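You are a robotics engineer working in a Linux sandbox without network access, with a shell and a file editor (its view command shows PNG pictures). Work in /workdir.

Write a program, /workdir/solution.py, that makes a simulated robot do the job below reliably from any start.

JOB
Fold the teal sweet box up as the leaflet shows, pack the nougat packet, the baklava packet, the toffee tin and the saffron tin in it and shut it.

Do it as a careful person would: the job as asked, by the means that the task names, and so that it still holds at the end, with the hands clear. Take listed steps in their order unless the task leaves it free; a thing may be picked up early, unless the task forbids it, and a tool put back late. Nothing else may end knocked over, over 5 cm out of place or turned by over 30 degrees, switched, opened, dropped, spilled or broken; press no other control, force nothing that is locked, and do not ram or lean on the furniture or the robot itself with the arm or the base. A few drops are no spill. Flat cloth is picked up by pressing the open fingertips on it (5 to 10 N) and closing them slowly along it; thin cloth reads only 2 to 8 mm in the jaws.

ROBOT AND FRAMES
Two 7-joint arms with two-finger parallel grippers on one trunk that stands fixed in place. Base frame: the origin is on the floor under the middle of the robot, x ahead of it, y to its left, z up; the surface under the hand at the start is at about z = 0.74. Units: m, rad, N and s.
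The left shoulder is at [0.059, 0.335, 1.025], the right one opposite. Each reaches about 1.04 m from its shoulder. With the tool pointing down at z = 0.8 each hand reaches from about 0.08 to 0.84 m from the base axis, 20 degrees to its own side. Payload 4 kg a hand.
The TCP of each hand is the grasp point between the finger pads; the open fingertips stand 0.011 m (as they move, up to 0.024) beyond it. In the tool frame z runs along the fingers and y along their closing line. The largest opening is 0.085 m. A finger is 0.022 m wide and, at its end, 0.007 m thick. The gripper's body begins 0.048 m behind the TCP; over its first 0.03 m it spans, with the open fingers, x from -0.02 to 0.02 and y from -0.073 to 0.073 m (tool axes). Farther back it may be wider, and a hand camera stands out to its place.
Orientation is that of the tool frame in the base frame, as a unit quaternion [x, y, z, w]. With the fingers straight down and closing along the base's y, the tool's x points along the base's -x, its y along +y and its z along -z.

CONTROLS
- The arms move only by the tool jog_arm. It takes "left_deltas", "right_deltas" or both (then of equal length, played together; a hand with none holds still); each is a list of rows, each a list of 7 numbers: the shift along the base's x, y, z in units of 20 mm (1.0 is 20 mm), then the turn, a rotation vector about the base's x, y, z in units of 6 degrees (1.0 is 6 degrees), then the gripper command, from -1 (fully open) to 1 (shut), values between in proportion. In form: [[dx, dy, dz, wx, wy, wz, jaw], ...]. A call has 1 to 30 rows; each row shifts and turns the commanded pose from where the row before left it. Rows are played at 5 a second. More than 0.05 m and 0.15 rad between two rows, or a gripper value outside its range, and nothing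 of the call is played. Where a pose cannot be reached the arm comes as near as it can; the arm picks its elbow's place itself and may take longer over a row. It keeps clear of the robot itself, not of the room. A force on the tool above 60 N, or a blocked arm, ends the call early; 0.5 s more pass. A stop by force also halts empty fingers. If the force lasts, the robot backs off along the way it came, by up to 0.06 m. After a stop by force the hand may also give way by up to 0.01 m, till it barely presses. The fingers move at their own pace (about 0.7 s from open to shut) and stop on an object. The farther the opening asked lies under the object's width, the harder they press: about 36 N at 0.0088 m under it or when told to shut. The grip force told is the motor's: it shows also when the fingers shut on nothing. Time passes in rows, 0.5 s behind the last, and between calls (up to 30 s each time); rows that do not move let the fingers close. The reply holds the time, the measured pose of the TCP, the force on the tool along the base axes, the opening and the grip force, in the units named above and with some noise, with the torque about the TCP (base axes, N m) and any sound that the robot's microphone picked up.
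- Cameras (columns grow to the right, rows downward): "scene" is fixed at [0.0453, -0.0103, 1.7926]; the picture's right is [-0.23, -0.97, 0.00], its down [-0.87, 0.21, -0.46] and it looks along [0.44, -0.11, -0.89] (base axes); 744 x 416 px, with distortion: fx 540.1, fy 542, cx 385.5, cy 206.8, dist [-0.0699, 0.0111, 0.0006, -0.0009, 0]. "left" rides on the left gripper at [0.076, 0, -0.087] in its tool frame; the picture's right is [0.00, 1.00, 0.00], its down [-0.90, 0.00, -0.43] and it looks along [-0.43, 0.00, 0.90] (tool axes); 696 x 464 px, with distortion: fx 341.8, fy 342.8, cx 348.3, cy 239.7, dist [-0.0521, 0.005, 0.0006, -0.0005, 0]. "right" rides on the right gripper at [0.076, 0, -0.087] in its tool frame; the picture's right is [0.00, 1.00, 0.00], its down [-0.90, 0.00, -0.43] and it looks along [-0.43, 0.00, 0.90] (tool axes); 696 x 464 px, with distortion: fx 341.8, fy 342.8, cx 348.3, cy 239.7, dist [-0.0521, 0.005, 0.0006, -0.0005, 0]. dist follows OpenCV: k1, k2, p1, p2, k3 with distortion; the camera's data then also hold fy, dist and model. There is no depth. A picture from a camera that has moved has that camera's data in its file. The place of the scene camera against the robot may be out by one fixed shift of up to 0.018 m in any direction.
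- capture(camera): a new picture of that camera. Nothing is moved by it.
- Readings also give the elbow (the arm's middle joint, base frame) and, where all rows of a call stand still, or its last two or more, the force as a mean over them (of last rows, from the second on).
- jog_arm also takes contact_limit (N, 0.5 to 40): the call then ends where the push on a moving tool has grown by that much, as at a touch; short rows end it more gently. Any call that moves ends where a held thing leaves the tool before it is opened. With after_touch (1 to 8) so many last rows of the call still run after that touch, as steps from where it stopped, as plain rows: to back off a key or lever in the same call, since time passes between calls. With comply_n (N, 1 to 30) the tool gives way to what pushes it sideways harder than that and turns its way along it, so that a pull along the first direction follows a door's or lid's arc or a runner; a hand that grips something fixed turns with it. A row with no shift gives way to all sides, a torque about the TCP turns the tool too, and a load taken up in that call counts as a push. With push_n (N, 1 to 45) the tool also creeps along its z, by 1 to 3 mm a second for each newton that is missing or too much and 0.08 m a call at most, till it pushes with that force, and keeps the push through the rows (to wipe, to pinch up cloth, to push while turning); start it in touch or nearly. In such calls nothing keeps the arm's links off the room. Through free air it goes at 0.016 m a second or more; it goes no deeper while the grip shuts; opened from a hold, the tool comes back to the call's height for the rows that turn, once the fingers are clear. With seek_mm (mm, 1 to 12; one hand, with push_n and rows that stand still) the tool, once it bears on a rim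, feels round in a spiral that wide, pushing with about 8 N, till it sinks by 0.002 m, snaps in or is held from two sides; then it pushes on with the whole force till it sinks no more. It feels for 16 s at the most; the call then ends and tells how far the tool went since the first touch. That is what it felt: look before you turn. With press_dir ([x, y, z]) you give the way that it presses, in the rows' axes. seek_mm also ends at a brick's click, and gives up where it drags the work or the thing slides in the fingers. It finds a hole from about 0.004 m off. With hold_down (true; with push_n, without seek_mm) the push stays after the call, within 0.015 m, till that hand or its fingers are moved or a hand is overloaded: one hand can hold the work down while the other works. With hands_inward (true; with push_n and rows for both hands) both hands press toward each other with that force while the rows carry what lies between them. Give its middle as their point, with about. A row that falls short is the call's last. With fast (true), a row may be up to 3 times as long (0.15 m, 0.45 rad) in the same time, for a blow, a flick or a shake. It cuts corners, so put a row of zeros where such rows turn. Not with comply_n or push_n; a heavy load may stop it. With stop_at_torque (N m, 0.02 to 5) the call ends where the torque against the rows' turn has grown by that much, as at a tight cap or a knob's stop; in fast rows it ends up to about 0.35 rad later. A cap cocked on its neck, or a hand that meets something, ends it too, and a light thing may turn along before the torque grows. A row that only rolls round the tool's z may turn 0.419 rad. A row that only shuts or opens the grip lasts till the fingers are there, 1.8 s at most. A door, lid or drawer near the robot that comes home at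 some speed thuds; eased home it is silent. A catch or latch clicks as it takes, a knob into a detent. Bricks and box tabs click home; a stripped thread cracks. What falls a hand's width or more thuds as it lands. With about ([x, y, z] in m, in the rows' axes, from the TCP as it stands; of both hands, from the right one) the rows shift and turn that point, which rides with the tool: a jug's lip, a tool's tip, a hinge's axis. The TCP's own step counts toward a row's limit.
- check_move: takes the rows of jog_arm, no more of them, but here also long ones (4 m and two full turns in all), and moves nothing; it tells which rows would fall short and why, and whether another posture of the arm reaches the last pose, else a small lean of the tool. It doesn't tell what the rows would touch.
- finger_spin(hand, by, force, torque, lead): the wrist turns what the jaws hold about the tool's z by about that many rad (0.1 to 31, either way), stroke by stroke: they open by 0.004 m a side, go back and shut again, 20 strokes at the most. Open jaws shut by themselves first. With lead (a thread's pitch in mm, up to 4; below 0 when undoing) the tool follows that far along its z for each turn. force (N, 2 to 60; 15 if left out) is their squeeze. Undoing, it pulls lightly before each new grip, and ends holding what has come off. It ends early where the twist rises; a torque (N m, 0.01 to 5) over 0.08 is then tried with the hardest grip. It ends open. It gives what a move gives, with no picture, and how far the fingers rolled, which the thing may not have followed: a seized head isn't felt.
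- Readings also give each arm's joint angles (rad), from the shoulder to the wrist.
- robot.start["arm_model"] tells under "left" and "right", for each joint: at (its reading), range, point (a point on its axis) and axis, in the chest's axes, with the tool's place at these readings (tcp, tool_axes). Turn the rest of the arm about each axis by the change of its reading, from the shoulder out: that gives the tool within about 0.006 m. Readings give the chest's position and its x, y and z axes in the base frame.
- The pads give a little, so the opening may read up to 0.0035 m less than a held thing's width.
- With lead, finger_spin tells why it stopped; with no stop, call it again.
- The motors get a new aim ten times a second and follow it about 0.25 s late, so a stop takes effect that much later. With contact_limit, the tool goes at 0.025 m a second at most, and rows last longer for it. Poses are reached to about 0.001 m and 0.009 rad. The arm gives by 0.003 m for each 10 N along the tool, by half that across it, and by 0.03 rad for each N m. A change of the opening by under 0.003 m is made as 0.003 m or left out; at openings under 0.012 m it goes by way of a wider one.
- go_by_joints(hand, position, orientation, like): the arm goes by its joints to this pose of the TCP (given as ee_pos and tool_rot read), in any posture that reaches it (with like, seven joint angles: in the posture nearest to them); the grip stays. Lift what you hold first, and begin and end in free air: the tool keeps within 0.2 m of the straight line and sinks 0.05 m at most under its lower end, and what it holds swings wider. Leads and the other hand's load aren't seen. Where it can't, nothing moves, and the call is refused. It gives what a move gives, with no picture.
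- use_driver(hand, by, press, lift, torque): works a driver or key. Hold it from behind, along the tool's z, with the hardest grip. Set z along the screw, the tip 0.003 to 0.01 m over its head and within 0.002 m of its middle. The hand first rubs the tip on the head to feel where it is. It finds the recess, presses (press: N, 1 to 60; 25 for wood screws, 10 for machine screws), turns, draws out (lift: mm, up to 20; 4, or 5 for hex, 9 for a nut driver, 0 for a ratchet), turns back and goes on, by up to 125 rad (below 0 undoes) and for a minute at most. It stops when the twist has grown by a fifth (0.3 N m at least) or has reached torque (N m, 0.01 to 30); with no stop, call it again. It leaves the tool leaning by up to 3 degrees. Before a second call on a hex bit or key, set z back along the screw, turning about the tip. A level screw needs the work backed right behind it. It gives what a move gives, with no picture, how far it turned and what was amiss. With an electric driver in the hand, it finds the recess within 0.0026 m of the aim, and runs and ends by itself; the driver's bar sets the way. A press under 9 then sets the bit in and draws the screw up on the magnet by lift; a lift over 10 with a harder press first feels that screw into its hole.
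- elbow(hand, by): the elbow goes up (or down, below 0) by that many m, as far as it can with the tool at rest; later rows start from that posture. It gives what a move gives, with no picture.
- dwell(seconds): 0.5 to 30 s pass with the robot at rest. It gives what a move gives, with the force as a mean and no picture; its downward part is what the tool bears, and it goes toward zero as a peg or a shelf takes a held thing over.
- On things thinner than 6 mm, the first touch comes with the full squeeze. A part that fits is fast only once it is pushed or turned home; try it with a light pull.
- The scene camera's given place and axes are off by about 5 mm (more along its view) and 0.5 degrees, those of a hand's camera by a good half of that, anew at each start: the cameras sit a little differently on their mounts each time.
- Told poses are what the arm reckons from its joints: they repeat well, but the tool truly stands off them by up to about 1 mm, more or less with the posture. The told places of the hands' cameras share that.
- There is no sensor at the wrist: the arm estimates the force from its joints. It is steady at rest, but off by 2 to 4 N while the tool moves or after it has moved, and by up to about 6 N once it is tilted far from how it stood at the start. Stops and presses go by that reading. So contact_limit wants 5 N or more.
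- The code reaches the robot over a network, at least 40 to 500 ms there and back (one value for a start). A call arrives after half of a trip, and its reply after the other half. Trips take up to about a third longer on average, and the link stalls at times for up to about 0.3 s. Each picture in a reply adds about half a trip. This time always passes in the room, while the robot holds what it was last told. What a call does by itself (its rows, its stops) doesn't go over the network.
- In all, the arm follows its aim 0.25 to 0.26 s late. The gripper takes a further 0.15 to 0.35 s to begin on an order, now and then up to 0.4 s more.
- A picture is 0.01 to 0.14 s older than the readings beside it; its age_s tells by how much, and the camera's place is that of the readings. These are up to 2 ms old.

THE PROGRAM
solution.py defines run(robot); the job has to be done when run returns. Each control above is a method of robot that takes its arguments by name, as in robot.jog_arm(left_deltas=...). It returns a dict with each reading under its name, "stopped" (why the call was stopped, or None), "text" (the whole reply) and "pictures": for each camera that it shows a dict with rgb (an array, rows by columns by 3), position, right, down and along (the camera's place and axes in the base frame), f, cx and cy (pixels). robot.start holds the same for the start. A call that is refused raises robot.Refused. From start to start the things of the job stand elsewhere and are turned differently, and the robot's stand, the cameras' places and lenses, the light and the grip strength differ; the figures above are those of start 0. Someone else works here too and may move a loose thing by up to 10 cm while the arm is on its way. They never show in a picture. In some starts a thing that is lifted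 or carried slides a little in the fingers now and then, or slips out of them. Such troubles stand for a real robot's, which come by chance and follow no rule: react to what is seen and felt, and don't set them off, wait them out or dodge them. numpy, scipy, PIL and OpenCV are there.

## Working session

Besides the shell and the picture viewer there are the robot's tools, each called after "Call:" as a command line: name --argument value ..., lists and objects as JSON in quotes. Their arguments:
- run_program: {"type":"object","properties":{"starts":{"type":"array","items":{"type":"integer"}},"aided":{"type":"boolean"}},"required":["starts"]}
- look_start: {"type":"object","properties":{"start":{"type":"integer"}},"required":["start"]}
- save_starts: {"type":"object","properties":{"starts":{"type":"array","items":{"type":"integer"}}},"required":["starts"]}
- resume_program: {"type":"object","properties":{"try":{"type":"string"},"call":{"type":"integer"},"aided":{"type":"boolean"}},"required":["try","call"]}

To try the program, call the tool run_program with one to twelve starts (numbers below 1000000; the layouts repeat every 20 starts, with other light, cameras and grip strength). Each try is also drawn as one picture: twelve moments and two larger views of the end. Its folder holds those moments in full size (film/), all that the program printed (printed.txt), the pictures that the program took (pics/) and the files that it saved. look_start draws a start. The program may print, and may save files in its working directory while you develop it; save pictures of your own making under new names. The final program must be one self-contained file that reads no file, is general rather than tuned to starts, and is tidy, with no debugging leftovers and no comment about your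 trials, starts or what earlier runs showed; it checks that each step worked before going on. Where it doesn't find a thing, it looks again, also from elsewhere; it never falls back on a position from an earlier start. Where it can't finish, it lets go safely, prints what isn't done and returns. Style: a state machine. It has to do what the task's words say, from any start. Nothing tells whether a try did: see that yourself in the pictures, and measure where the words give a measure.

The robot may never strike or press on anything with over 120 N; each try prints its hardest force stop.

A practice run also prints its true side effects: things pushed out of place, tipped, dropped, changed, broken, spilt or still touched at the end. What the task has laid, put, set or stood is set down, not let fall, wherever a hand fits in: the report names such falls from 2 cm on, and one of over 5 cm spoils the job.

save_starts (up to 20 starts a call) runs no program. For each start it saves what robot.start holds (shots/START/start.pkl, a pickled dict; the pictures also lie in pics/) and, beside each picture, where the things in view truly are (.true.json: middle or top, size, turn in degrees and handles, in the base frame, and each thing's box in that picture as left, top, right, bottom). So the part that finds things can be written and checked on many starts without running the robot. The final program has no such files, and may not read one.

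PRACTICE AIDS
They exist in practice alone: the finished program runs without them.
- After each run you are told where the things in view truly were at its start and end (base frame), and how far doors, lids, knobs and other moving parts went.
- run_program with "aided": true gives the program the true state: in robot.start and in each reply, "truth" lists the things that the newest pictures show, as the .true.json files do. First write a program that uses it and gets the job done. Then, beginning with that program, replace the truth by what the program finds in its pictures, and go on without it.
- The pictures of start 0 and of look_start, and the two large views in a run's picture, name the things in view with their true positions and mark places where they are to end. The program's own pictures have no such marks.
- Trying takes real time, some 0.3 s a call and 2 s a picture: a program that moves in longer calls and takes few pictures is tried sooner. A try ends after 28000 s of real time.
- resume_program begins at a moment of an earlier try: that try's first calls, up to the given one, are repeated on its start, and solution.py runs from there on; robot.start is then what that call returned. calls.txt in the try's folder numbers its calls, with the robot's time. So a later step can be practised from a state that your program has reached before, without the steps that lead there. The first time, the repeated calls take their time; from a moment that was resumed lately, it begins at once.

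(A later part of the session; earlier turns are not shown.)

```bash
cd /workdir/dev; cat f/e_job.py
```

```text
# ----------------------------------------------------------------------- the job

CAMERAS = ("scene", L, R)
LOCKED = {"front wall": 89.4, "wall top": 90, "inner wall": 89.3, "near side": 89.2, "far side": 89.2,
          "near front ear": 89.6, "far front ear": 89.6}
BACK_CREASE = np.array([-91.8, CARD / 2])   # v and w of the back wall's crease
LID_CREASE = np.array([-91.8, 49.4])        # and of the lid's, with the back wall upright
LID_LENGTH, WALL = 173, 47.9
LOOKOUTS = (((50, 330), (50, -440)), ((-90, 390), (-90, -500)), ((130, 390), (130, -500)), ((0, 20), (-150, -300)))


def heading(angle):
    """The way (v, w) at that angle from the upright, toward the box's front."""
    return np.array([sind(angle), cosd(angle)])


class Job:
    """The state machine: each state does one step, checks it and returns the next state."""

    STEPS = {
        "survey": "finding the box",
        "near_side": "folding the near side up",
        "far_side": "folding the far side up",
        "front_ears": "folding the front ears in",
        "inner_wall": "creasing the inner wall",
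        "front_wall": "creasing the front wall",
        "roll_over": "rolling the front wall over the ears",
        "lock": "locking the inner wall",
        "back_ears": "folding the back ears in",
        "near_wing": "folding the near wing",
        "far_wing": "folding the far wing",
        "flap": "folding the lid's flap",
        "lift_lid": "lifting the lid off the mat",
        "back_wall": "raising the back wall",
        "pack": "packing the sweets",
        "tuck": "closing the lid and tucking its flap in",
        "press_home": "pressing the lid home",
        "reopen": "laying the lid back to close it anew",
    }

    def __init__(self, robot):
        self.robot, self.arms, self.box = robot, Arms(robot), Box()
        self.sweets = [Sweet(name) for name in SWEETS]
        self.unpacked = list(self.sweets)
        self.balances = {}
        self.folding = {}     # the crease angles that the step in hand should leave
        self.home = None      # where the box was first seen: the sweets lie to either side of it
        self.setbacks = dict.fromkeys(self.STEPS, 0)
        self.state = "survey"

    def run(self):
        while self.state:
            try:
                self.state = getattr(self, self.state)()
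            except Setback as setback:
                print(f"Setback in {self.STEPS[self.state]}: {setback}")
                self.setbacks[self.state] += 1
                self.back_off()
                if self.setbacks[self.state] > (7 if self.state == "pack" else 4):
                    print("Not done: " + ", ".join(self.undone()))
                    return
                self.state = setback.resume or self.state
        print("The box is folded, packed and shut.")

    def undone(self):
        steps = list(self.STEPS)
        for step in steps[steps.index("tuck" if self.state == "reopen" else self.state):-1]:
            if step == "pack":
                yield from (f"packing the {sweet.name}" for sweet in self.unpacked)
            else:
                yield self.STEPS[step]

    # Looking and getting about

    def view(self, camera, reply):
        view = View(camera, reply["pictures"][camera], limbs(self.arms.readings, camera))
        view.mount(self.box.state[MOUNT[camera]])
        view.balance = self.balances.get(camera, view.balance)
        return view

    def views(self, cameras=CAMERAS):
        return [self.view(camera, self.robot.capture(camera=camera)) for camera in cameras]

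    def look(self, expected=None, cameras=CAMERAS):
        """Follows the box in new pictures, and returns them."""
        views = self.views(cameras)
        if not self.box.follow(views, expected or {}):
            raise Setback("the box isn't seen well")
        self.arms.frame = self.box.frame
        return views

    def check_fold(self, least, resume=None):
        """Sees that the creases in hand have stayed bent, together by least degrees or more."""
        self.look(self.folding)
        names = list(self.folding)
        if sum(self.box[name] for name in names) < least:
            raise Setback(f"the {names[0]} didn't stay folded", resume)
        self.folding = {}

    def travel(self, **ways):
        """Lifts the hands clear of the box and takes them along these ways; the shorter way waits for the longer."""
        arms, plans = self.arms, {}
        for hand, way in ways.items():
            here = at(*arms.pose(hand)[:4], arms.pose(hand)[4:6])
            height = max(self.box.height_along([here, *way]) + 28, 75)
            across = [at(*pose[:2], max(pose[2], height), pose[3], pose[4:6], pose[6]) for pose in (here, *way)]
            plans[hand] = [here] + [arms.reachable(hand, pose, 0) for pose in across]
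        count = max(map(len, plans.values()))
        arms.move(**{hand: plan[:2] + [STILL] * (count - len(plan)) + plan[2:] + [ways[hand][-1], STILL]
                     for hand, plan in plans.items()})
        for hand in ways:
            arms.sync(hand)

    def approach(self, **ways):
        """Travels, and makes sure that the box is still where it was."""
        self.travel(**ways)
        before = self.box.state[:4].copy()
        views = self.look()
        if np.abs((self.box.state[:4] - before) * (1, 1, 0, 3)).max() > 12:
            raise Setback("the box has moved")
        return views

    def back_off(self):
        """Puts back what is carried, lets go of the box and draws both hands clear of it."""
        arms = self.arms
        for _ in range(2):
            try:
                if self.arms.carried:
                    (hand, pose), self.arms.carried = self.arms.carried, None
                    if self.holds(hand):
                        self.travel(**{hand: [arms.frame.from_base(pose) + shift(w=45)]})
                        self.feel_down(hand, arms.frame.from_base(pose))
                        self.let_go(hand)
                ways = {}
                for hand in HANDS:
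                    here = arms.pose(hand)
                    gap = min(here[6] + 18, 85) if here[6] > arms.aim(hand)[6] + 1.5 else KEEP
                    back = here[:3] - attitude(here)[:, 2] * max(0, min(90, 200 - here[2]))
                    back = arms.reachable(hand, at(*back, lean=here[4:6]), 0)
                    ways[hand] = [at(*here[:3]), at(gap=gap), STILL, STILL, STILL, back]
                arms.move(**ways)
                self.look(self.folding)
                return
            except Setback as setback:
                print(f"While backing off: {setback}")

    def spot(self, sweet, views):
        return sweet.find(views, self.home.point([-10, -60, 0]), (252, 600), self.box.state[2] - 2)

    def clear_lane(self, views, v_range, lanes):
        """The first of these u at which no sweet lies in a finger's way over that range of v."""
        known = [sweet for sweet in self.sweets if self.spot(sweet, views) or sweet.place is not None]
        rims = np.vstack([np.full((1, 3), 1e3), *(self.box.frame.local(sweet.rim()) for sweet in known)])
        along = np.maximum(np.maximum(v_range[0] - rims[:, 1], rims[:, 1] - v_range[1]), 0)
        return max(lanes, key=lambda u: min(np.hypot(rims[:, 0] - u, along).min(), 28))

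    # Folding a panel that lies flat

    def stroke(self, edge, hold, steps):
        """Plays (pose, push) steps, with the holding hand bearing against the push."""
        self.arms.move(**{edge.hand: [pose for pose, _ in steps],
                          hold.hand: [hold.against(-0.55 * push * edge.out[:2]) for _, push in steps]})

    def land(self, edge, hold, gap):
        """Presses the box down and feels for the mat just outside the edge."""
        arms, outside = self.arms, edge.length + 6
        doubt = min(2 * np.sqrt(self.box.covariance[2, 2]), 5)
        arms.move(**{edge.hand: [edge.at(outside, 9 + doubt, gap), edge.at(outside, -4 - doubt, gap), STILL],
                     hold.hand: [hold.above(0), hold.against()]}, step=12)
        floor = arms.pose(edge.hand)[2] - edge.crease[2]
        if doubt and abs(floor) < 2 + 2 * doubt:
            self.box.take_height(self.box.state[2] + floor + 0.7)
            self.look()
            self.box.end_calibration()
            floor = arms.pose(edge.hand)[2] - edge.crease[2]
        if floor > 2:
            raise Setback("the finger didn't reach the mat")
        edge.crease[2] += floor

    def break_crease(self, edge, hold, push):
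        """Lifts the edge by friction: the two fingertips take turns, so that one gets a grip low on it."""
        self.land(edge, hold, 24)
        steps = [(0, 0, 6, -4, 0), (0, push / 2, 6, -4, 0), (0, push, 5, -4, 0), (0, push, 0, -4, 3)]
        steps += [(0, push, 0, -4, 6)] * 2 + [(0, push, 0, 4, 6)] * 2
        steps += [(a, push * min(1, 1.45 - a / 40), 0, 4, 6) for a in (3, 6, 9, 12, 15, 18, 21, 25, 30, 35)]
        self.stroke(edge, hold, [(edge.rocked(edge.arc(a, force, down), twist, roll), force * cosd(a))
                                 for a, force, down, twist, roll in steps])
        if self.arms.give(edge.hand) @ edge.out < 2.5:
            raise Setback("the finger slipped off the edge")

    def fold_panel(self, name, edge, hold, push, over, rest, via=()):
        """Folds a panel up and on along the (distance, w) points of over, and sees that it rests at about rest."""
        length, scale = edge.length, edge.length / 47
        if self.box[name] > rest - 13:
            return
        self.approach(**{edge.hand: [*via, edge.at(length + 6, 30, 24)], hold.hand: [hold.above(20)]})
        self.folding = {name: rest}
        if self.box[name] < 25:
            self.break_crease(edge, hold, push)
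        else:
            self.land(edge, hold, 24)
        back = [edge.at(length + 5, 31 * scale, 24), edge.at(length + 9, 12), STILL, STILL, STILL, STILL,
                edge.at(length + 5, 2), edge.at(length - 3, 2)]
        up = [edge.at(38 * scale, 3)]
        up += [edge.at(d * scale, w * scale) for d, w in ((35, 9), (30, 16), (20, 23), (3, 27))]
        self.arms.move(**{edge.hand: back + up + [edge.at(*point) for point in over],
                          hold.hand: [hold.against()] * len(back) + [hold.against(-4 * edge.out[:2])]})
        self.check_fold(rest - 13)

    def fold_side(self, name, s, via=()):
        edge = Edge(self.arms, L, (s * 96.5, 18), (s, 0), 47, 180)
        over = [(-13, 26), (-24, 25), (-24, 25), (-3, 45), (16, 85)]
        self.fold_panel(name, edge, Hold(self.arms, R, -40 * s, -12), 20 - 2 * s, over, 60, via)

    def fold_wing(self, name, s, via):
        edge = Edge(self.arms, R, (s * 92, -258), (s, 0), 40, -180)
        over = [(-11, 22), (-22, 18), (-28, 10), (-31, 0), (-31, 0), (-20, 22), (-3, 38), (10, 80)]
        self.fold_panel(name, edge, Hold(self.arms, L, -50 * s, -228), 19.5 - 1.5 * s, over, 90, via)

    # The states

    def survey(self):
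        arms, box, again = self.arms, self.box, self.setbacks["survey"]
        views = self.views() if again else [self.view(camera, self.robot.start) for camera in CAMERAS]
        box.search(views, 330, (0,))
        box.follow(views, {})
        arms.frame = self.home = box.frame
        for hand in HANDS:
            arms.untwist(hand)
        arms.move(left=[arms.reachable(L, at(0, 130 + 40 * again, 250, 180, (0, 0), 0)), STILL],
                  right=[arms.reachable(R, at(0, -260 - 40 * again, 250, -180, (0, 0), 0)), STILL], swing=16, fast=True)
        for view in self.look():
            balance = box.grey_balance(view)
            if balance is not None:
                self.balances[view.name] = balance
        self.travel(left=[at(-100, 170, 170, 180, (0, 0), 0)], right=[Hold(arms, R, 40, -12).above(110) + shift(v=-60)])
        arms.raise_elbows(*HANDS)
        self.look()
        return "near_side"

    def near_side(self):
        self.fold_side("near side", -1)
        return "far_side"

    def far_side(self):
        self.fold_side("far side", 1, [at(-100, 70, 85, 180, (0, 0), 0), at(0, 90, 95, 180, (0, 0), 0)])
        return "front_ears"

    def front_ears(self):
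        arms = self.arms

        def finger(s, angle):
            off = np.interp(angle, (140, 172), (12, 7))
            u = 100 - 42 * sind(angle) + off * cosd(angle) + 14 * max(0, 1 - angle / 30)
            v = 88 + 42 * cosd(angle) + off * sind(angle)
            lean = (s * 12 * cosd(angle), 16 + 4 * sind(angle))
            return arms.reachable(L, at(s * u, v, 9 + 8 * sind(angle), 180 + 0.45 * s * angle, lean, 0))
        hold = Hold(arms, R, -40, -12)
        for s, name in ((1, "far front ear"), (-1, "near front ear")):
            if self.box[name] > 55:
                continue
            start = arms.reachable(L, finger(s, 0) + shift(u=8 * s))
            self.approach(left=[start + shift(w=45)], right=[hold.above(8)])
            self.folding = {name: 88}
            arms.move(left=[start, *[finger(s, a) for a in (0, 20, 45, 70, 95, 120, 145, 160, 172)], STILL],
                      right=[hold.against()], step=30)
            arms.go(L, *[finger(s, a) for a in (140, 110, 80)], at(v=120, w=85, spin=180 + 20 * s))
            self.check_fold(55)
        return "inner_wall"

    def front_lane(self, views):
        return self.clear_lane(views, (195, 235), (-10, 10, -30, 30, -48, 48))

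    def leaning(self, u, lean_u, *points):
        """Poses of the left finger, back toward the front wall, from (v, w, lean_v) points."""
        return [self.arms.reachable(L, at(u, v, w, 180, (lean_u, lean), 0)) for v, w, lean in points]

    def inner_wall(self):
        arms = self.arms
        if self.box["wall top"] + self.box["inner wall"] > 45:
            return "front_wall"
        self.travel(left=[arms.reachable(L, at(0, 200, 130, 180, (0, 0), 0))])
        u = self.front_lane(self.look())
        edge, hold = Edge(arms, L, (u, 143), (0, 1), 50, 180, 6, 5), Hold(arms, R, u, 8)
        self.approach(left=[edge.at(56, 30)], right=[hold.above(20)])
        self.folding = {"inner wall": 32, "wall top": 32}
        self.land(edge, hold, 0)
        steps = [(0, 0, 5), (0, 6, 5), (0, 12, 3)] + [(a, 12, 0) for a in (4, 8, 12, 16, 20, 27, 32, 40, 46)]
        steps += [(53, 9, 0), (60, 7, 0)]
        self.stroke(edge, hold, [(edge.arc(*step), step[1] * cosd(step[0])) for step in steps])
        if arms.give(L) @ edge.out < 2.5:
            raise Setback("the finger slipped off the edge")
        arms.move(left=[edge.at(16, 43), *self.leaning(u, 0, (185, 44, 5), (206, 24, 18), (206, 7, 30))],
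                  right=[hold.against()])
        arms.go(L, *self.leaning(u, 0, (196, 6, 30), (192, 9, 30), (187, 15, 30), (179, 22, 30), (164, 28, 30),
                                 (146, 31, 30), (133, 29, 30), (124, 24, 30)), step=20)
        arms.go(L, *self.leaning(u, 0, (146, 33, 30), (172, 40, 30), (184, 56, 28), (178, 80, 27)))
        self.check_fold(35)
        return "front_wall"

    def front_wall(self):
< truncated lines 304-494 >
...    touch = crease + along * heading(angle - 90) - CARD / 2 * heading(angle)
        return self.arms.reachable(R, at(0, *(touch - 11 * heading(90 - lean)), -270, (0, -lean), 0))

    def under_lid(self, angle):
        """The right finger as a wedge under the lid's end."""
        end = BACK_CREASE + (WALL + LID_LENGTH + 1.5) * heading(angle - 90)
        tip = end - 25 * heading(-30) - 11 * heading(60)
        return self.arms.reachable(R, at(0, *tip, -270, (0, -30), 0))

    def wedge_way(self):
        """The right finger's way in under the lid's end as it stands, and up with it."""
        angle = max(self.lid_slope() - 3, 10)
        return [self.under_lid(angle) + shift(v=-30)] + [self.under_lid(a) for a in (14, 23, 34, 46, 60) if a > angle]

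    def back_wall(self):
        arms, hold = self.arms, self.tray_hold()
        start, *rise = self.wedge_way() + [self.behind_lid(75, 148, 28), self.behind_lid(90, 148, 22)]
        self.travel(left=[hold.above(8)], right=[start + shift(0, -30, 60)])
        self.folding = {"back wall": 30.5, "lid": 0}
        arms.move(left=[hold.against()], right=[start, *rise, self.behind_lid(98, 148, 22), STILL])
        arms.go(R, *rise[::-1][:4], self.under_lid(34), self.under_lid(34) + shift(0, -50, 40))
        self.check_fold(24, "lift_lid")
        return "pack"

    # Packing

    def lookout(self, hand, u, v):
        return self.arms.reachable(hand, at(u, v, 250, SIGN[hand] * 190, (0, 0), 0))

    def seek(self, sweet):
        """Finds the sweet, looking from ever new places."""
        for left, right in LOOKOUTS:
            self.travel(left=[self.lookout(L, *left)], right=[self.lookout(R, *right)])
            views = self.look()
            if self.spot(sweet, views):
                return
        sweet.ruled_out.clear()
        spot = sweet.tumbled_spot(views, self.arms.frame.point([0, 0, 28]), (140, 260))
        if spot is not None:
            sweet.place = np.array([*spot, 0])
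            if self.spot(sweet, views):
                return
            self.lay_flat(sweet, spot)
        raise Setback(f"the {sweet.name} isn't seen lying flat")

    def hand_for(self, spot):
        """The hand that is nearer to that spot, with the other one out of its way."""
        arms = self.arms
        hand, other = sorted(HANDS, key=lambda hand: arms.stretch(hand, at(*arms.frame.local(spot), 0, (0, 0))))
        if abs(arms.pose(other)[1]) < 310:
            self.travel(**{other: [self.lookout(other, *LOOKOUTS[0][HANDS.index(other)])]})
        return hand

    def obstacles(self, sweet):
        """Points along the edges of the box and of the other sweets."""
        others = [other.rim() for other in self.sweets if other is not sweet and other.place is not None]
        return np.vstack([self.box.rims(), *map(self.arms.frame.local, others)])

    def lay_flat(self, sweet, spot):
        """Lays a sweet flat that stands on edge or leans: a fingertip draws its top away from the nearest edges."""
        arms, hand = self.arms, self.hand_for(spot)
        top = arms.reachable(hand, at(*arms.frame.local(spot)[:2], 10, SIGN[hand] * 190, (0, 0), 0), 260, 15)
        offsets = top[:2] - self.obstacles(sweet)[:, :2]
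        away = np.sum(offsets / (np.linalg.norm(offsets, axis=1, keepdims=True) + 3) ** 3, 0)
        self.travel(**{hand: [top + shift(w=68)]})
        self.feel_down(hand, top)
        arms.go(hand, arms.aim(hand) + shift(*36 * away / np.linalg.norm(away), -3.5), STILL, step=8)
        arms.go(hand, at(w=110))

    def in_tray(self, sweet):
        return np.all(np.abs(self.box.frame.local(sweet.rim())[:, :2]) < (100, 95))

    def grasp_pose(self, hand, sweet, spin):
        """The open jaws round the sweet: as near to that spin as leaves the hand room."""
        arms, (u, v, _) = self.arms, self.arms.frame.local(sweet.place[:3])
        obstacles = self.obstacles(sweet)
        across = SIGN[hand] * (sweet.place[3] - arms.frame.yaw) % 180
        spins = range(0, 301, 30) if sweet.round else [a for a in np.add(across, (-180, 0, 180)) if -20 <= a <= 320]
        options = []
        for option in SIGN[hand] * np.array(spins):
            lean = arms.reachable(hand, at(u, v, 0, option, (0, 0)), 260, 15)[4:6]
            pose = standing(u, v, CARD * self.in_tray(sweet), option, lean, sweet.size[1])
            for opening in (28, 12):
                clear = min(room(pose + shift(gap=opening), obstacles), 8)
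                merit = clear + opening / 10 - abs(option - spin) / 100 - 30 * abs(attitude(pose)[2, 1])
                options.append((merit, pose + shift(gap=opening)))
        return max(options, key=lambda option: option[0])[1]

    def feel_down(self, hand, pose):
        """Lowers the hand to the pose, or till it meets something; tells how far it stays above the pose."""
        self.arms.go(hand, pose, contact_limit=7)
        return self.arms.pose(hand)[2] - pose[2]

    def holds(self, hand):
        arms = self.arms
        return arms.readings[hand + "_gripper_force"] > 2 or arms.gap(hand) > arms.aim(hand)[6] + 1.5

    def let_go(self, hand):
        arms = self.arms
        arms.carried = None
        arms.go(hand, at(gap=arms.aim(hand)[6] + 12), STILL, STILL, STILL, at(w=110))

    def close_in(self, hand, sweet):
        """Brings the open jaws over the sweet by ever closer looks; gives the pose that has them round it."""
        grasp = self.grasp_pose(hand, sweet, SIGN[hand] * 250)
        for height in (100, 55, 55, 55):
            self.travel(**{hand: [grasp + shift(w=height)]})
            before, spin, views = sweet.place, grasp[3], self.views([hand])
            fit = sweet.find(views, before, 132, self.box.state[2] + (CARD if self.in_tray(sweet) else -2))
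            if not fit:
                sweet.ruled_out.append(before)
                raise Setback(f"the {sweet.name} isn't where it was seen")
            grasp = self.grasp_pose(hand, sweet, spin)
            if height == 100:
                continue
            if fit < 0.46 and np.abs(grasp[:2]).max() < 135:
                spot = sweet.tumbled_spot(views, sweet.place[:3] + 12 * UP, 40)
                self.lay_flat(sweet, sweet.place[:3] if spot is None else spot)
                raise Setback(f"the {sweet.name} doesn't lie flat")
            if np.linalg.norm((sweet.place - before)[:2]) < 10 and abs(grasp[3] - spin) < 15:
                return grasp
        raise Setback(f"the {sweet.name} keeps moving")

    def pick_up(self, hand, sweet):
        arms, width = self.arms, sweet.size[1]
        grasp = self.close_in(hand, sweet)
        arms.go(hand, grasp + shift(w=30 + 25 * self.in_tray(sweet)), STILL)
        above = self.feel_down(hand, grasp)
        if above > 25:
            raise Setback(f"something is in the way to the {sweet.name}")
        if above > 2:
            grasp[2] += above + 2
        grasp[6] = width - 3.5
        arms.go(hand, grasp + shift(gap=11), grasp, STILL, STILL)
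        arms.carried = hand, arms.frame.to_base(grasp)
        arms.go(hand, grasp + shift(w=30), STILL)
        if not self.holds(hand):
            sweet.place = None
            raise Setback(f"the fingers didn't get the {sweet.name}")

    def bring(self, hand, sweet):
        """Carries the sweet up to the tray low over the table, as the table's edge is near."""
        arms = self.arms

        def low(*points):
            way = [arms.reachable(hand, at(u, v, 36, spin, (0, 0)), 260, 15) for u, v, spin in points]
            arms.go(hand, *way, step=34)
        u, v, _, spin = arms.aim(hand)[:4]
        if hand == L and v > 160:
            low((np.clip(u, -60, 60), 160, 270))
        if hand == R and v < -330:
            # Only with its narrow side toward it does the hand get past the raised lid.
            low((max(u, -110), min(v, -445), spin))
            arms.go(R, at(spin=-45), swing=20)
            low((-149, -400, -35), (-149, -365, -18))
        u, v, _, spin = arms.aim(hand)[:4]
        if u < -100 and v < -150 and abs(spin) < 35:
            low(*[(-149, stop, np.clip(spin, -18, 18)) for stop in (v, sweet.slot[1])])

    def put_in(self, hand, sweet):
        arms, spin = self.arms, 270 if hand == L else -90
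        self.bring(hand, sweet)
        for _ in range(3):
            lean = arms.reachable(hand, arms.leant_aside(hand, at(*sweet.slot, 110, spin, (0, 0)), 20))[4:6]
            place = standing(*sweet.slot, CARD, spin, lean, arms.aim(hand)[6])
            self.travel(**{hand: [place + shift(w=72)]})
            if not self.holds(hand):
                raise Setback(f"the {sweet.name} slipped out")
            before = arms.frame
            _, view = self.look(cameras=("scene", hand))
            if np.linalg.norm(arms.frame.origin - before.origin) > 12:
                continue
            top = before.point([*sweet.slot, CARD + 70 + sweet.size[2]])
            seen, fit = sweet.match([view], top, [before.yaw + 90])
            place -= shift(v=(before.local(seen[:3])[1] - sweet.slot[1]) * (fit > 0.25))
            arms.go(hand, place + shift(w=66), STILL)
            if self.feel_down(hand, place - shift(w=1.5)) < 18:
                self.let_go(hand)
                sweet.place = np.array([*arms.frame.point([*sweet.slot, CARD + sweet.size[2]]), arms.frame.yaw + 90])
                return
        raise Setback(f"the {sweet.name} doesn't go into its place")

    def pack(self):
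        """Packs one sweet. One that can't be had waits for the next, which may lie in its way."""
        arms, sweet = self.arms, self.unpacked[self.setbacks["pack"] // 4 % len(self.unpacked)]
        self.seek(sweet)
        hand = self.hand_for(sweet.place[:3])
        self.pick_up(hand, sweet)
        self.put_in(hand, sweet)
        sweet.ruled_out.clear()
        middle = arms.frame.origin
        if not (sweet.find(self.views([hand]), middle, 92, middle[2] + CARD) and self.in_tray(sweet)):
            raise Setback(f"the {sweet.name} isn't seen in the box")
        self.unpacked.remove(sweet)
        self.setbacks["pack"] = 0
        return "pack" if self.unpacked else "tuck"

    # Shutting

    @staticmethod
    def on_flap(lid, flap):
        """A point (v, w) on the outside of the flap, at those angles of the lid and the flap."""
        return LID_CREASE + LID_LENGTH * heading(lid) + 25 * heading(lid + flap) + CARD / 2 * heading(lid + flap - 90)

    def astride(self, lid, outer, gap=50):
        """The left jaws astride the lid's end: one fingertip at outer (v, w), the other on the lid at that angle."""
        below = CARD / 2 - (outer - LID_CREASE) @ heading(lid - 90)
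        lean = np.degrees(np.arcsin(below / gap)) + lid - 90
        return self.arms.reachable(L, jaws(0, *(outer + gap / 2 * heading(lean - 90)), 180, (0, lean), gap))

    def lid_is_down(self, least):
        """Whether the back wall stands, and it and the lid are together bent by least degrees."""
        return self.box["back wall"] >= 78 and self.box["back wall"] + self.box["lid"] >= least

    def tuck(self):
        """The left jaws steer the lid's end and bend its flap in, while the right finger backs the wall."""
        arms = self.arms
        if self.lid_is_down(166):
            return "press_home"
        if self.lid_slope() < 9:
            raise Setback("the lid has sunk back on the mat", "lift_lid")
        if self.box["lid"] > 24:
            raise Setback("the lid's crease is bent already", "reopen")
        pushes = (75, 140, 28), (90, 140, 22), (110, 140, 20), (130, 140, 22), (145, 115, 25), (158, 70, 28)
        way = self.wedge_way() + [self.behind_lid(*push) for push in pushes]
        stop, brace = arms.reachable(L, at(0, 105, 14, 270, (0, 28), 0)), self.behind_lid(90, -6, 15)
        self.approach(left=[stop + shift(0, 35, 70)], right=[way[0] + shift(0, -35, 60)])
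        self.folding = {"lid": 86, "back wall": 89, "flap": 90}
        arms.move(left=[stop + shift(v=10), stop], right=[way[0]])
        arms.go(R, *way[1:], STILL)
        first = self.astride(69, self.on_flap(69, 50))
        arms.go(L, stop + shift(v=14), stop + shift(0, 50, 60), at(v=160, w=135), first + shift(w=30), STILL,
                first, STILL)
        arms.go(R, way[-1] + shift(0, -14, 20), brace + shift(0, -20, 45), brace + shift(v=-10), STILL, brace, STILL)

        def squeeze(steps, closer=0):
            poses = [(self.astride(lid, self.on_flap(lid, flap)), np.array([0, push, 0])) for lid, flap, push in steps]
            arms.move(left=[arms.loaded(L, pose, force) - shift(v=closer / 2) for pose, force in poses] + [STILL],
                      right=[arms.loaded(R, brace, -force) + shift(v=closer / 2) for _, force in poses], step=6)
            return (arms.pose(L) - poses[-1][0] - arms.pose(R) + brace)[1]
        slack = squeeze([(69.5, 62, 1.5), (70, 76, 3), (71, 90, 4), (72, 102, 4.5)])
        squeeze([(74, 105, 4.5), (76.5, 106, 4.5), (79, 102, 4.5)], np.clip(slack, -4, 4))
        arms.move(left=[self.astride(82, np.array([90, 57.5])), self.astride(85.5, np.array([94, 59])), STILL],
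                  right=[brace], step=6)
        self.stand_back()
        if not self.lid_is_down(166):
            raise Setback("the lid sprang open", "reopen")
        return "press_home"

    def stand_back(self):
        arms = self.arms
        arms.move(left=[at(w=100), self.lookout(L, 40, 220) - shift(w=60)],
                  right=[arms.aim(R) - shift(v=15), self.lookout(R, 40, -260) - shift(w=60)])
        arms.call(self.robot.dwell, seconds=1.5)
        self.look(self.folding)

    def press_home(self):
        arms = self.arms
        home = arms.reachable(L, at(0, 50, 46.5, 180, (0, 0), 0))
        self.approach(left=[home + shift(w=50)])
        self.folding = {"lid": 91, "back wall": 89, "flap": 88}
        arms.go(L, home, STILL, contact_limit=14)
        short = arms.pose(L)[2] - home[2]
        self.stand_back()
        if not self.lid_is_down(168):
            raise Setback("the lid didn't stay shut", "reopen")
        if short > 7:
            raise Setback("the lid doesn't go all the way down")
        return None

    def reopen(self):
        """Lays a lid that has sprung open flat again: with its crease bent, its wings would jam on the back ears."""
        arms, hold = self.arms, self.tray_hold()
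        way = [arms.reachable(R, at(0, *(BACK_CREASE + 190 * heading(angle)), -270, (0, -6), 0))
               for angle in np.linspace(min(self.lid_slope() - 66, 35), -89, 8)]
        self.approach(left=[hold.above(20)], right=[way[0] + shift(w=70)])
        self.folding = {"back wall": 6, "lid": 10, "flap": 46}
        arms.move(left=[hold.above(0), hold.against()], right=[STILL, way[0]])
        arms.go(R, *way[1:], STILL, STILL, way[-1] + shift(0, 15, 90), step=30)
        self.look(self.folding)
        self.folding = {}
        if self.box["lid"] > 24:
            raise Setback("the lid didn't stay down")
        return "tuck"


def run(robot):
    Job(robot).run()
```

View /workdir/tmp/m.png

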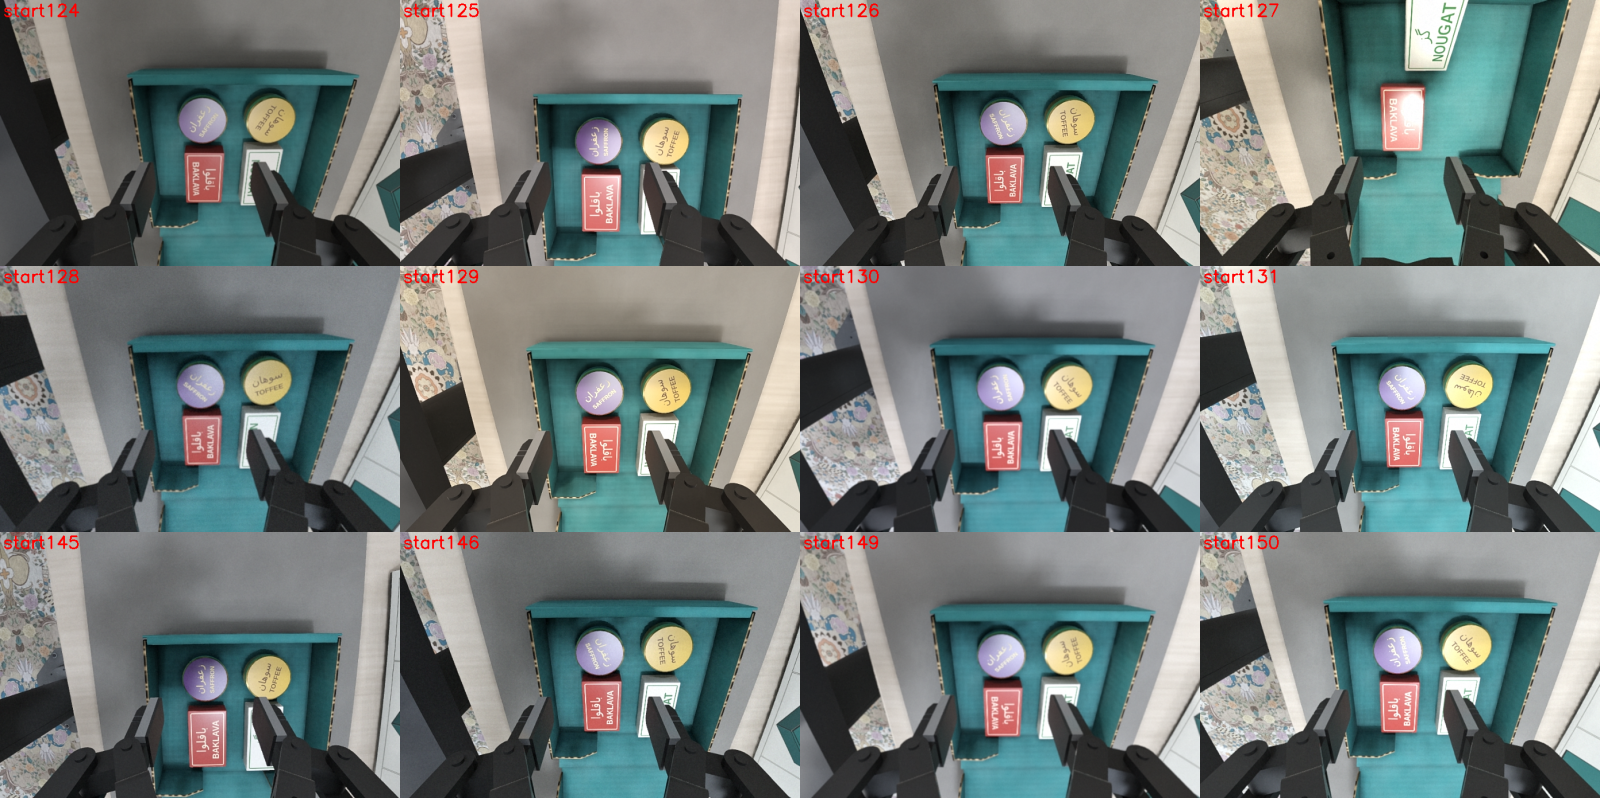

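```bash
cd /workdir/dev; cat f/d_sweets.py; cat f/drop.py f/d2.py; cat dt.sh; cat f/r.py
```

```text
# ------------------------------------------------------------- seeing the sweets

# name -> size, how much a colour is that of its top, and its place (u, v) in the box
SWEETS = {
    "nougat packet": ((85, 42, 20), lambda r, g, b: (g - np.maximum(r, b) - 0.005) / 0.08, (35, -35)),
    "baklava packet": ((75, 46, 20), lambda r, g, b: (np.minimum(r - b, r - 2 * g + b) - 0.05) / 0.2, (-35, -36)),
    "toffee tin": ((52, 52, 19), lambda r, g, b: (np.minimum(r, 1.2 * g) - b - 0.25) / 0.2, (37, 42)),
    "saffron tin": ((52, 52, 19), lambda r, g, b: (np.minimum(b - r, r - g) - 0.01) / 0.08, (-37, 39)),
}
WHITE_BACKED = "nougat packet"   # the others have their colour on all sides


def difference(one, other, shade):
    """How unlike two colours are, from 0 to 1; shade is the weight of their brightness."""
    a, b = one.mean(-1) + 20, other.mean(-1) + 20
    change = np.linalg.norm((one + 20) / a[..., None] - (other + 20) / b[..., None], axis=-1)
    change += shade * np.abs(a - b) / (a + b)
    return change / (change + 0.18)


class Sweet:
    """A packet or tin. Its place is the middle (x, y, z) of its top and its yaw, in the base frame."""

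    def __init__(self, name):
        self.name, (self.size, self.tint, self.slot) = name, SWEETS[name]
        self.round = self.size[0] == self.size[1]
        if self.round:
            angles = np.arange(0, 360, 10)
            outward = np.stack([cosd(angles), sind(angles)], 1)
            points = outward * self.size[0] / 2
        else:
            points, outward = rim(np.array(mirrored([(1, -1), (1, 1)])) * self.size[:2] / 2)
        self.points, self.outward = (np.pad(p[outward.any(1)], ((0, 0), (0, 1))) for p in (points, outward))
        self.place = None     # as last seen
        self.ruled_out = []   # places where a close look didn't show it

    def rim(self):
        """Points round its top, where it was last seen."""
        return Frame(*self.place).point(self.points)

    def cue(self, view, tumbled):
        """How much each pixel has the colour of the sweet's top or, if it has tumbled, of any side, from 0 to 1."""
        red, green, blue = cv2.split(cv2.GaussianBlur(view.rgb, (0, 0), 0.8) * view.balance)
        bright = cv2.max(red, cv2.max(green, blue)) + 25
        teal = cv2.dilate((view.tealness > 0.16).astype(np.uint8), np.ones((3, 3), np.uint8))
        cue = self.tint(red / bright, green / bright, blue / bright)
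        if tumbled and self.name == WHITE_BACKED:
            pale = cv2.min(red, cv2.min(green, blue))
            cue = np.maximum(cue, 2 * (pale / (cv2.medianBlur(view.rgb[..., 1].astype(np.uint8), 151) + 1.0) - 1.05))
        return (np.clip(cue, 0, 1) * (1 - teal)).astype(np.float32)

    def spots(self, views, middle, half, tumbled=False):
        """The likeliest places within half of middle, and how likely: patches of the colour on a plain ground."""
        step, colour, pattern, seen, half = 4, 0, 0, 0, half * np.ones(2)
        for view in views:
            visible = view.plan((view.hidden == 0).astype(np.float32), middle, half + 80, step)
            grey = np.log(view.plan(view.rgb[..., 1], middle, half + 80, step) + 30)
            colour += view.plan(self.cue(view, tumbled), middle, half + 80, step) * visible
            pattern += (np.abs(grey - cv2.medianBlur(grey, 5)) > 0.04) * visible
            seen += visible
        colour, pattern = colour / np.maximum(seen, 1), pattern / np.maximum(seen, 1)

        def ring(image):
            return 1.7 * cv2.blur(image, (39, 39)) - 0.7 * cv2.blur(image, (25, 25))
        plain = np.clip(1.6 - 4 * ring(pattern), 0, 1)
        match = ((cv2.GaussianBlur(colour, (0, 0), 3.6) - 2 * ring(colour)) * plain)[20:-20, 20:-20].copy()
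        spots = []
        for _ in range(3):
            i, j = np.unravel_index(match.argmax(), match.shape)
            if match[i, j] > 0.04:
                spots.append((middle + (i * step - half[0], j * step - half[1], 0), match[i, j]))
            cv2.circle(match, (int(j), int(i)), 15, 0, -1)
        return spots

    def tumbled_spot(self, views, middle, half):
        """Where the sweet likeliest is within half of middle, whichever side is up, or None."""
        spots = self.spots(views, middle, half, True)
        return spots[0][0] if spots and spots[0][1] > 0.08 else None

    def contrast(self, views, places, blur):
        """For each place, how clearly the pictures show the sweet's outline there, with a plain ground beyond it."""
        cos, sin = cosd(places[:, 3:]), sind(places[:, 3:])

        def turned(p):
            return np.stack([p[:, 0] * cos - p[:, 1] * sin, p[:, 0] * sin + p[:, 1] * cos, p[:, 2] * cos], -1)
        top, outward = turned(self.points) + places[:, None, :3], turned(self.outward)
        clear = seen = 0
        for view in views:
            margin = max(blur, 1.3 * np.linalg.norm(view.place - top[0, 0]) / view.focal[0])
            edge = top - self.size[2] * UP * (np.sum((view.place - top) * outward, -1, keepdims=True) > 0)
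            probes = (edge, -margin), (edge, margin), (edge, margin + 6), (top, -margin), (top, margin)
            pixels = [view.project(points + off * outward)[0] for points, off in probes]
            inner, outer, beyond, on_top, off_top = (view.sample(view.rgb, p) for p in pixels)
            visible = view.sample(view.hidden, pixels[1], 1) == 0
            score = 0.7 * (difference(inner, outer, 1.5) - difference(outer, beyond, 0))
            score += 0.3 * difference(on_top, off_top, 1.5)
            clear, seen = clear + (score * visible).mean(1), seen + visible.mean(1)
        return clear / np.maximum(seen, 0.6)

    def match(self, views, spot, yaws=range(-90, 90, 9)):
        """The place about that spot where the outline fits best, and how well it fits."""
        best, stages = np.array([[*spot, 0]]), (
            (4, 3, [0], yaws), (1, 1.5, (-2, 0, 2), (-4, 0, 4)), (1, 0.75, [0], (-2, 0, 2)))
        for count, step, rises, turns in stages:
            shifts = np.arange(-count, count + 1) * step
            grid = np.stack(np.meshgrid(shifts, shifts, rises, [0] if self.round else turns), -1)
            places = (best[:, None] + grid.reshape(-1, 4)).reshape(-1, 4)
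            fits = self.contrast(views, places, max(0.75 * step, 1.2))
            best = places[np.argsort(-fits)[:12]]
        return best[0], fits.max()

    def suits(self, views, place):
        """Whether the top at that place may be this sweet's: glare can bleach it, but not give it another's colour."""
        points = Frame(*place).point(np.vstack([self.points * share for share in (0.2, 0.4, 0.6, 0.8)]))
        colours = []
        for view in views:
            pixels = view.project(points)[0][None]
            colours += list(view.sample(view.rgb, pixels)[view.sample(view.hidden, pixels, 1) == 0] * view.balance)
        if not colours:
            return False
        colour = np.mean(colours, 0)
        tints = {name: tint(*colour / (colour.max() + 25)) for name, (_, tint, _) in SWEETS.items()}
        return max(tints.values()) <= max(tints[self.name], 0.1)

    def candidates(self, views, middle, half, floor):
        spots = self.spots(views, np.array([*middle[:2], floor + self.size[2]]), half)
        if self.place is not None:
            spots.append(((*self.place[:2], floor + self.size[2]), 0.15))
        return [(*self.match(views, spot), colour) for spot, colour in spots]

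    def find(self, views, middle, half, floor):
        """Looks for the sweet, lying at the height floor within half of middle; gives its outline's fit, or 0."""
        found = [(fit * colour ** 0.3, fit, place) for place, fit, colour in self.candidates(views, middle, half, floor)
                 if self.suits(views, place)
                 and all(np.linalg.norm((place - other)[:2]) > 25 for other in self.ruled_out)]
        score, fit, place = max(found, key=lambda result: result[0], default=(0, 0, None))
        if score <= 0.21:
            return 0
        self.place = place
        return fit

DROPS = {DROPS}
_put_in = Job.put_in
def put_in(self, hand, sweet):
    todo = DROPS.get(sweet.name[:3])
    if not todo: return _put_in(self, hand, sweet)
    u, v, w, spin = todo.pop(0); arms = self.arms
    if hand == R and arms.pose(R)[1] < -300:
        arms.go(R, at(w=110), *[arms.reachable(R, at(-152, y, 110, spin, (0, 0)), 260, 15) for y in (-385, max(v, -385))])
    self.travel(**{hand: [at(u, v, w, spin, (0, 0))]})
    print("DROP", sweet.name, u, v, w)
    try: arms.go(hand, at(gap=arms.aim(hand)[6] + 14), STILL, STILL, STILL)
    except Setback: pass
    raise Setback("dropped on purpose")
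Job.put_in = put_in
NEXT["pack"] = lambda j, n: n if n == "pack" or FULL else None
FULL = False

DROPS = {"bak":[(-150,-170,110,-270)],"tof":[(30,0,75,270)],"saf":[(-152,-240,110,-270),(20,-190,160,-270)]}
_put_in = Job.put_in
def put_in(self, hand, sweet):
    todo = DROPS.get(sweet.name[:3])
    if not todo: return _put_in(self, hand, sweet)
    u, v, w, spin = todo.pop(0); arms = self.arms
    if hand == R and arms.pose(R)[1] < -300:
        arms.go(R, at(w=110), *[arms.reachable(R, at(-152, y, 110, spin, (0, 0)), 260, 15) for y in (-385, max(v, -385))])
    self.travel(**{hand: [at(u, v, w, spin, (0, 0))]})
    print("DROP", sweet.name, u, v, w)
    try: arms.go(hand, at(gap=arms.aim(hand)[6] + 14), STILL, STILL, STILL)
    except Setback: pass
    raise Setback("dropped on purpose")
Job.put_in = put_in
NEXT["pack"] = lambda j, n: n if n == "pack" or FULL else None
FULL = True
#!/bin/bash
cd /workdir/dev; sed "s/{DROPS}/$1/; s/FULL = False/FULL = ${2:-False}/" f/drop.py > f/d2.py; ./mkf.sh h.py r.py d2.py

def begin(job):
    b = job.box; b.state = np.array([462.02365450419114, 31.59408307081776, 743.9721927905983, -0.0827941736495437, 33.704747615547966, 32.365396037356646, 35.32931632042249, -0.42375687295505443, 0.08869976084578153, 0.10975983762463908, 57.097931130205126, 87.52198325525738, -0.18907684279441722, 0.3708728693408072, 48.06784328383605, 86.1175964565199, -0.3632964322496057, -0.4532142038337326, -4.04597469558053, 5.259443387999494, -5.499483349261573, -0.663434700763167, 0.16972840028745265, -0.11714123273059909, 0.2713187214787223, -3.9169082289344304, 0.5518193412407781, 0.07419877564989513, -0.08494076621236746, -0.08030118630557337, -1.364850062390671, -1.7493873321757374, 1.4495122932423454, 0.004036059996495953, -0.5909367702810219, -0.3008127328496334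]); b.covariance = np.diag([0.11629616237090666, 0.2629962297727272, -0.0, 0.014847894108297104, 1.612500192418083, 15.864740901656042, 15.999630820482816, 0.3691941010316431, 0.41207562990303276, 0.48894517823402556, 0.4179281863337109, 15.876587824294473, 0.41539719420648075, 0.47745485649598146, 0.5342736183004979, 15.982353045643356, 0.48999999999999994, 0.48999999999999994, 0.0, 0.0, 0.0, 0.0, 0.0, 0.0, 0.0, 0.0, 0.0, 0.0, 0.0, 0.0, 0.0, 0.0, 0.0, 0.0, 0.0, 0.0]); b.firm = {}
    job.state = "roll_over"; job.arms.frame = b.frame; job.home = Frame(*[464.02570960698586, 33.24040742670604, 745.1997707063445, -0.044086774143504925])
    job.balances = {k: np.array(v, np.float32) for k, v in {'scene': [0.9899749755859375, 1.0050890445709229, 1.0050890445709229], 'left': [0.9617834687232971, 1.006666660308838, 1.034246563911438], 'right': [1.0277777910232544, 1.0, 0.9736841917037964]}.items()}
    for s in job.sweets[:0]:
        job.unpacked.remove(s); s.place = np.array([*b.frame.point([*s.slot, CARD + s.size[2]]), b.frame.yaw + 90])
    print("spins", [job.arms.aim(h)[3] for h in HANDS])
```

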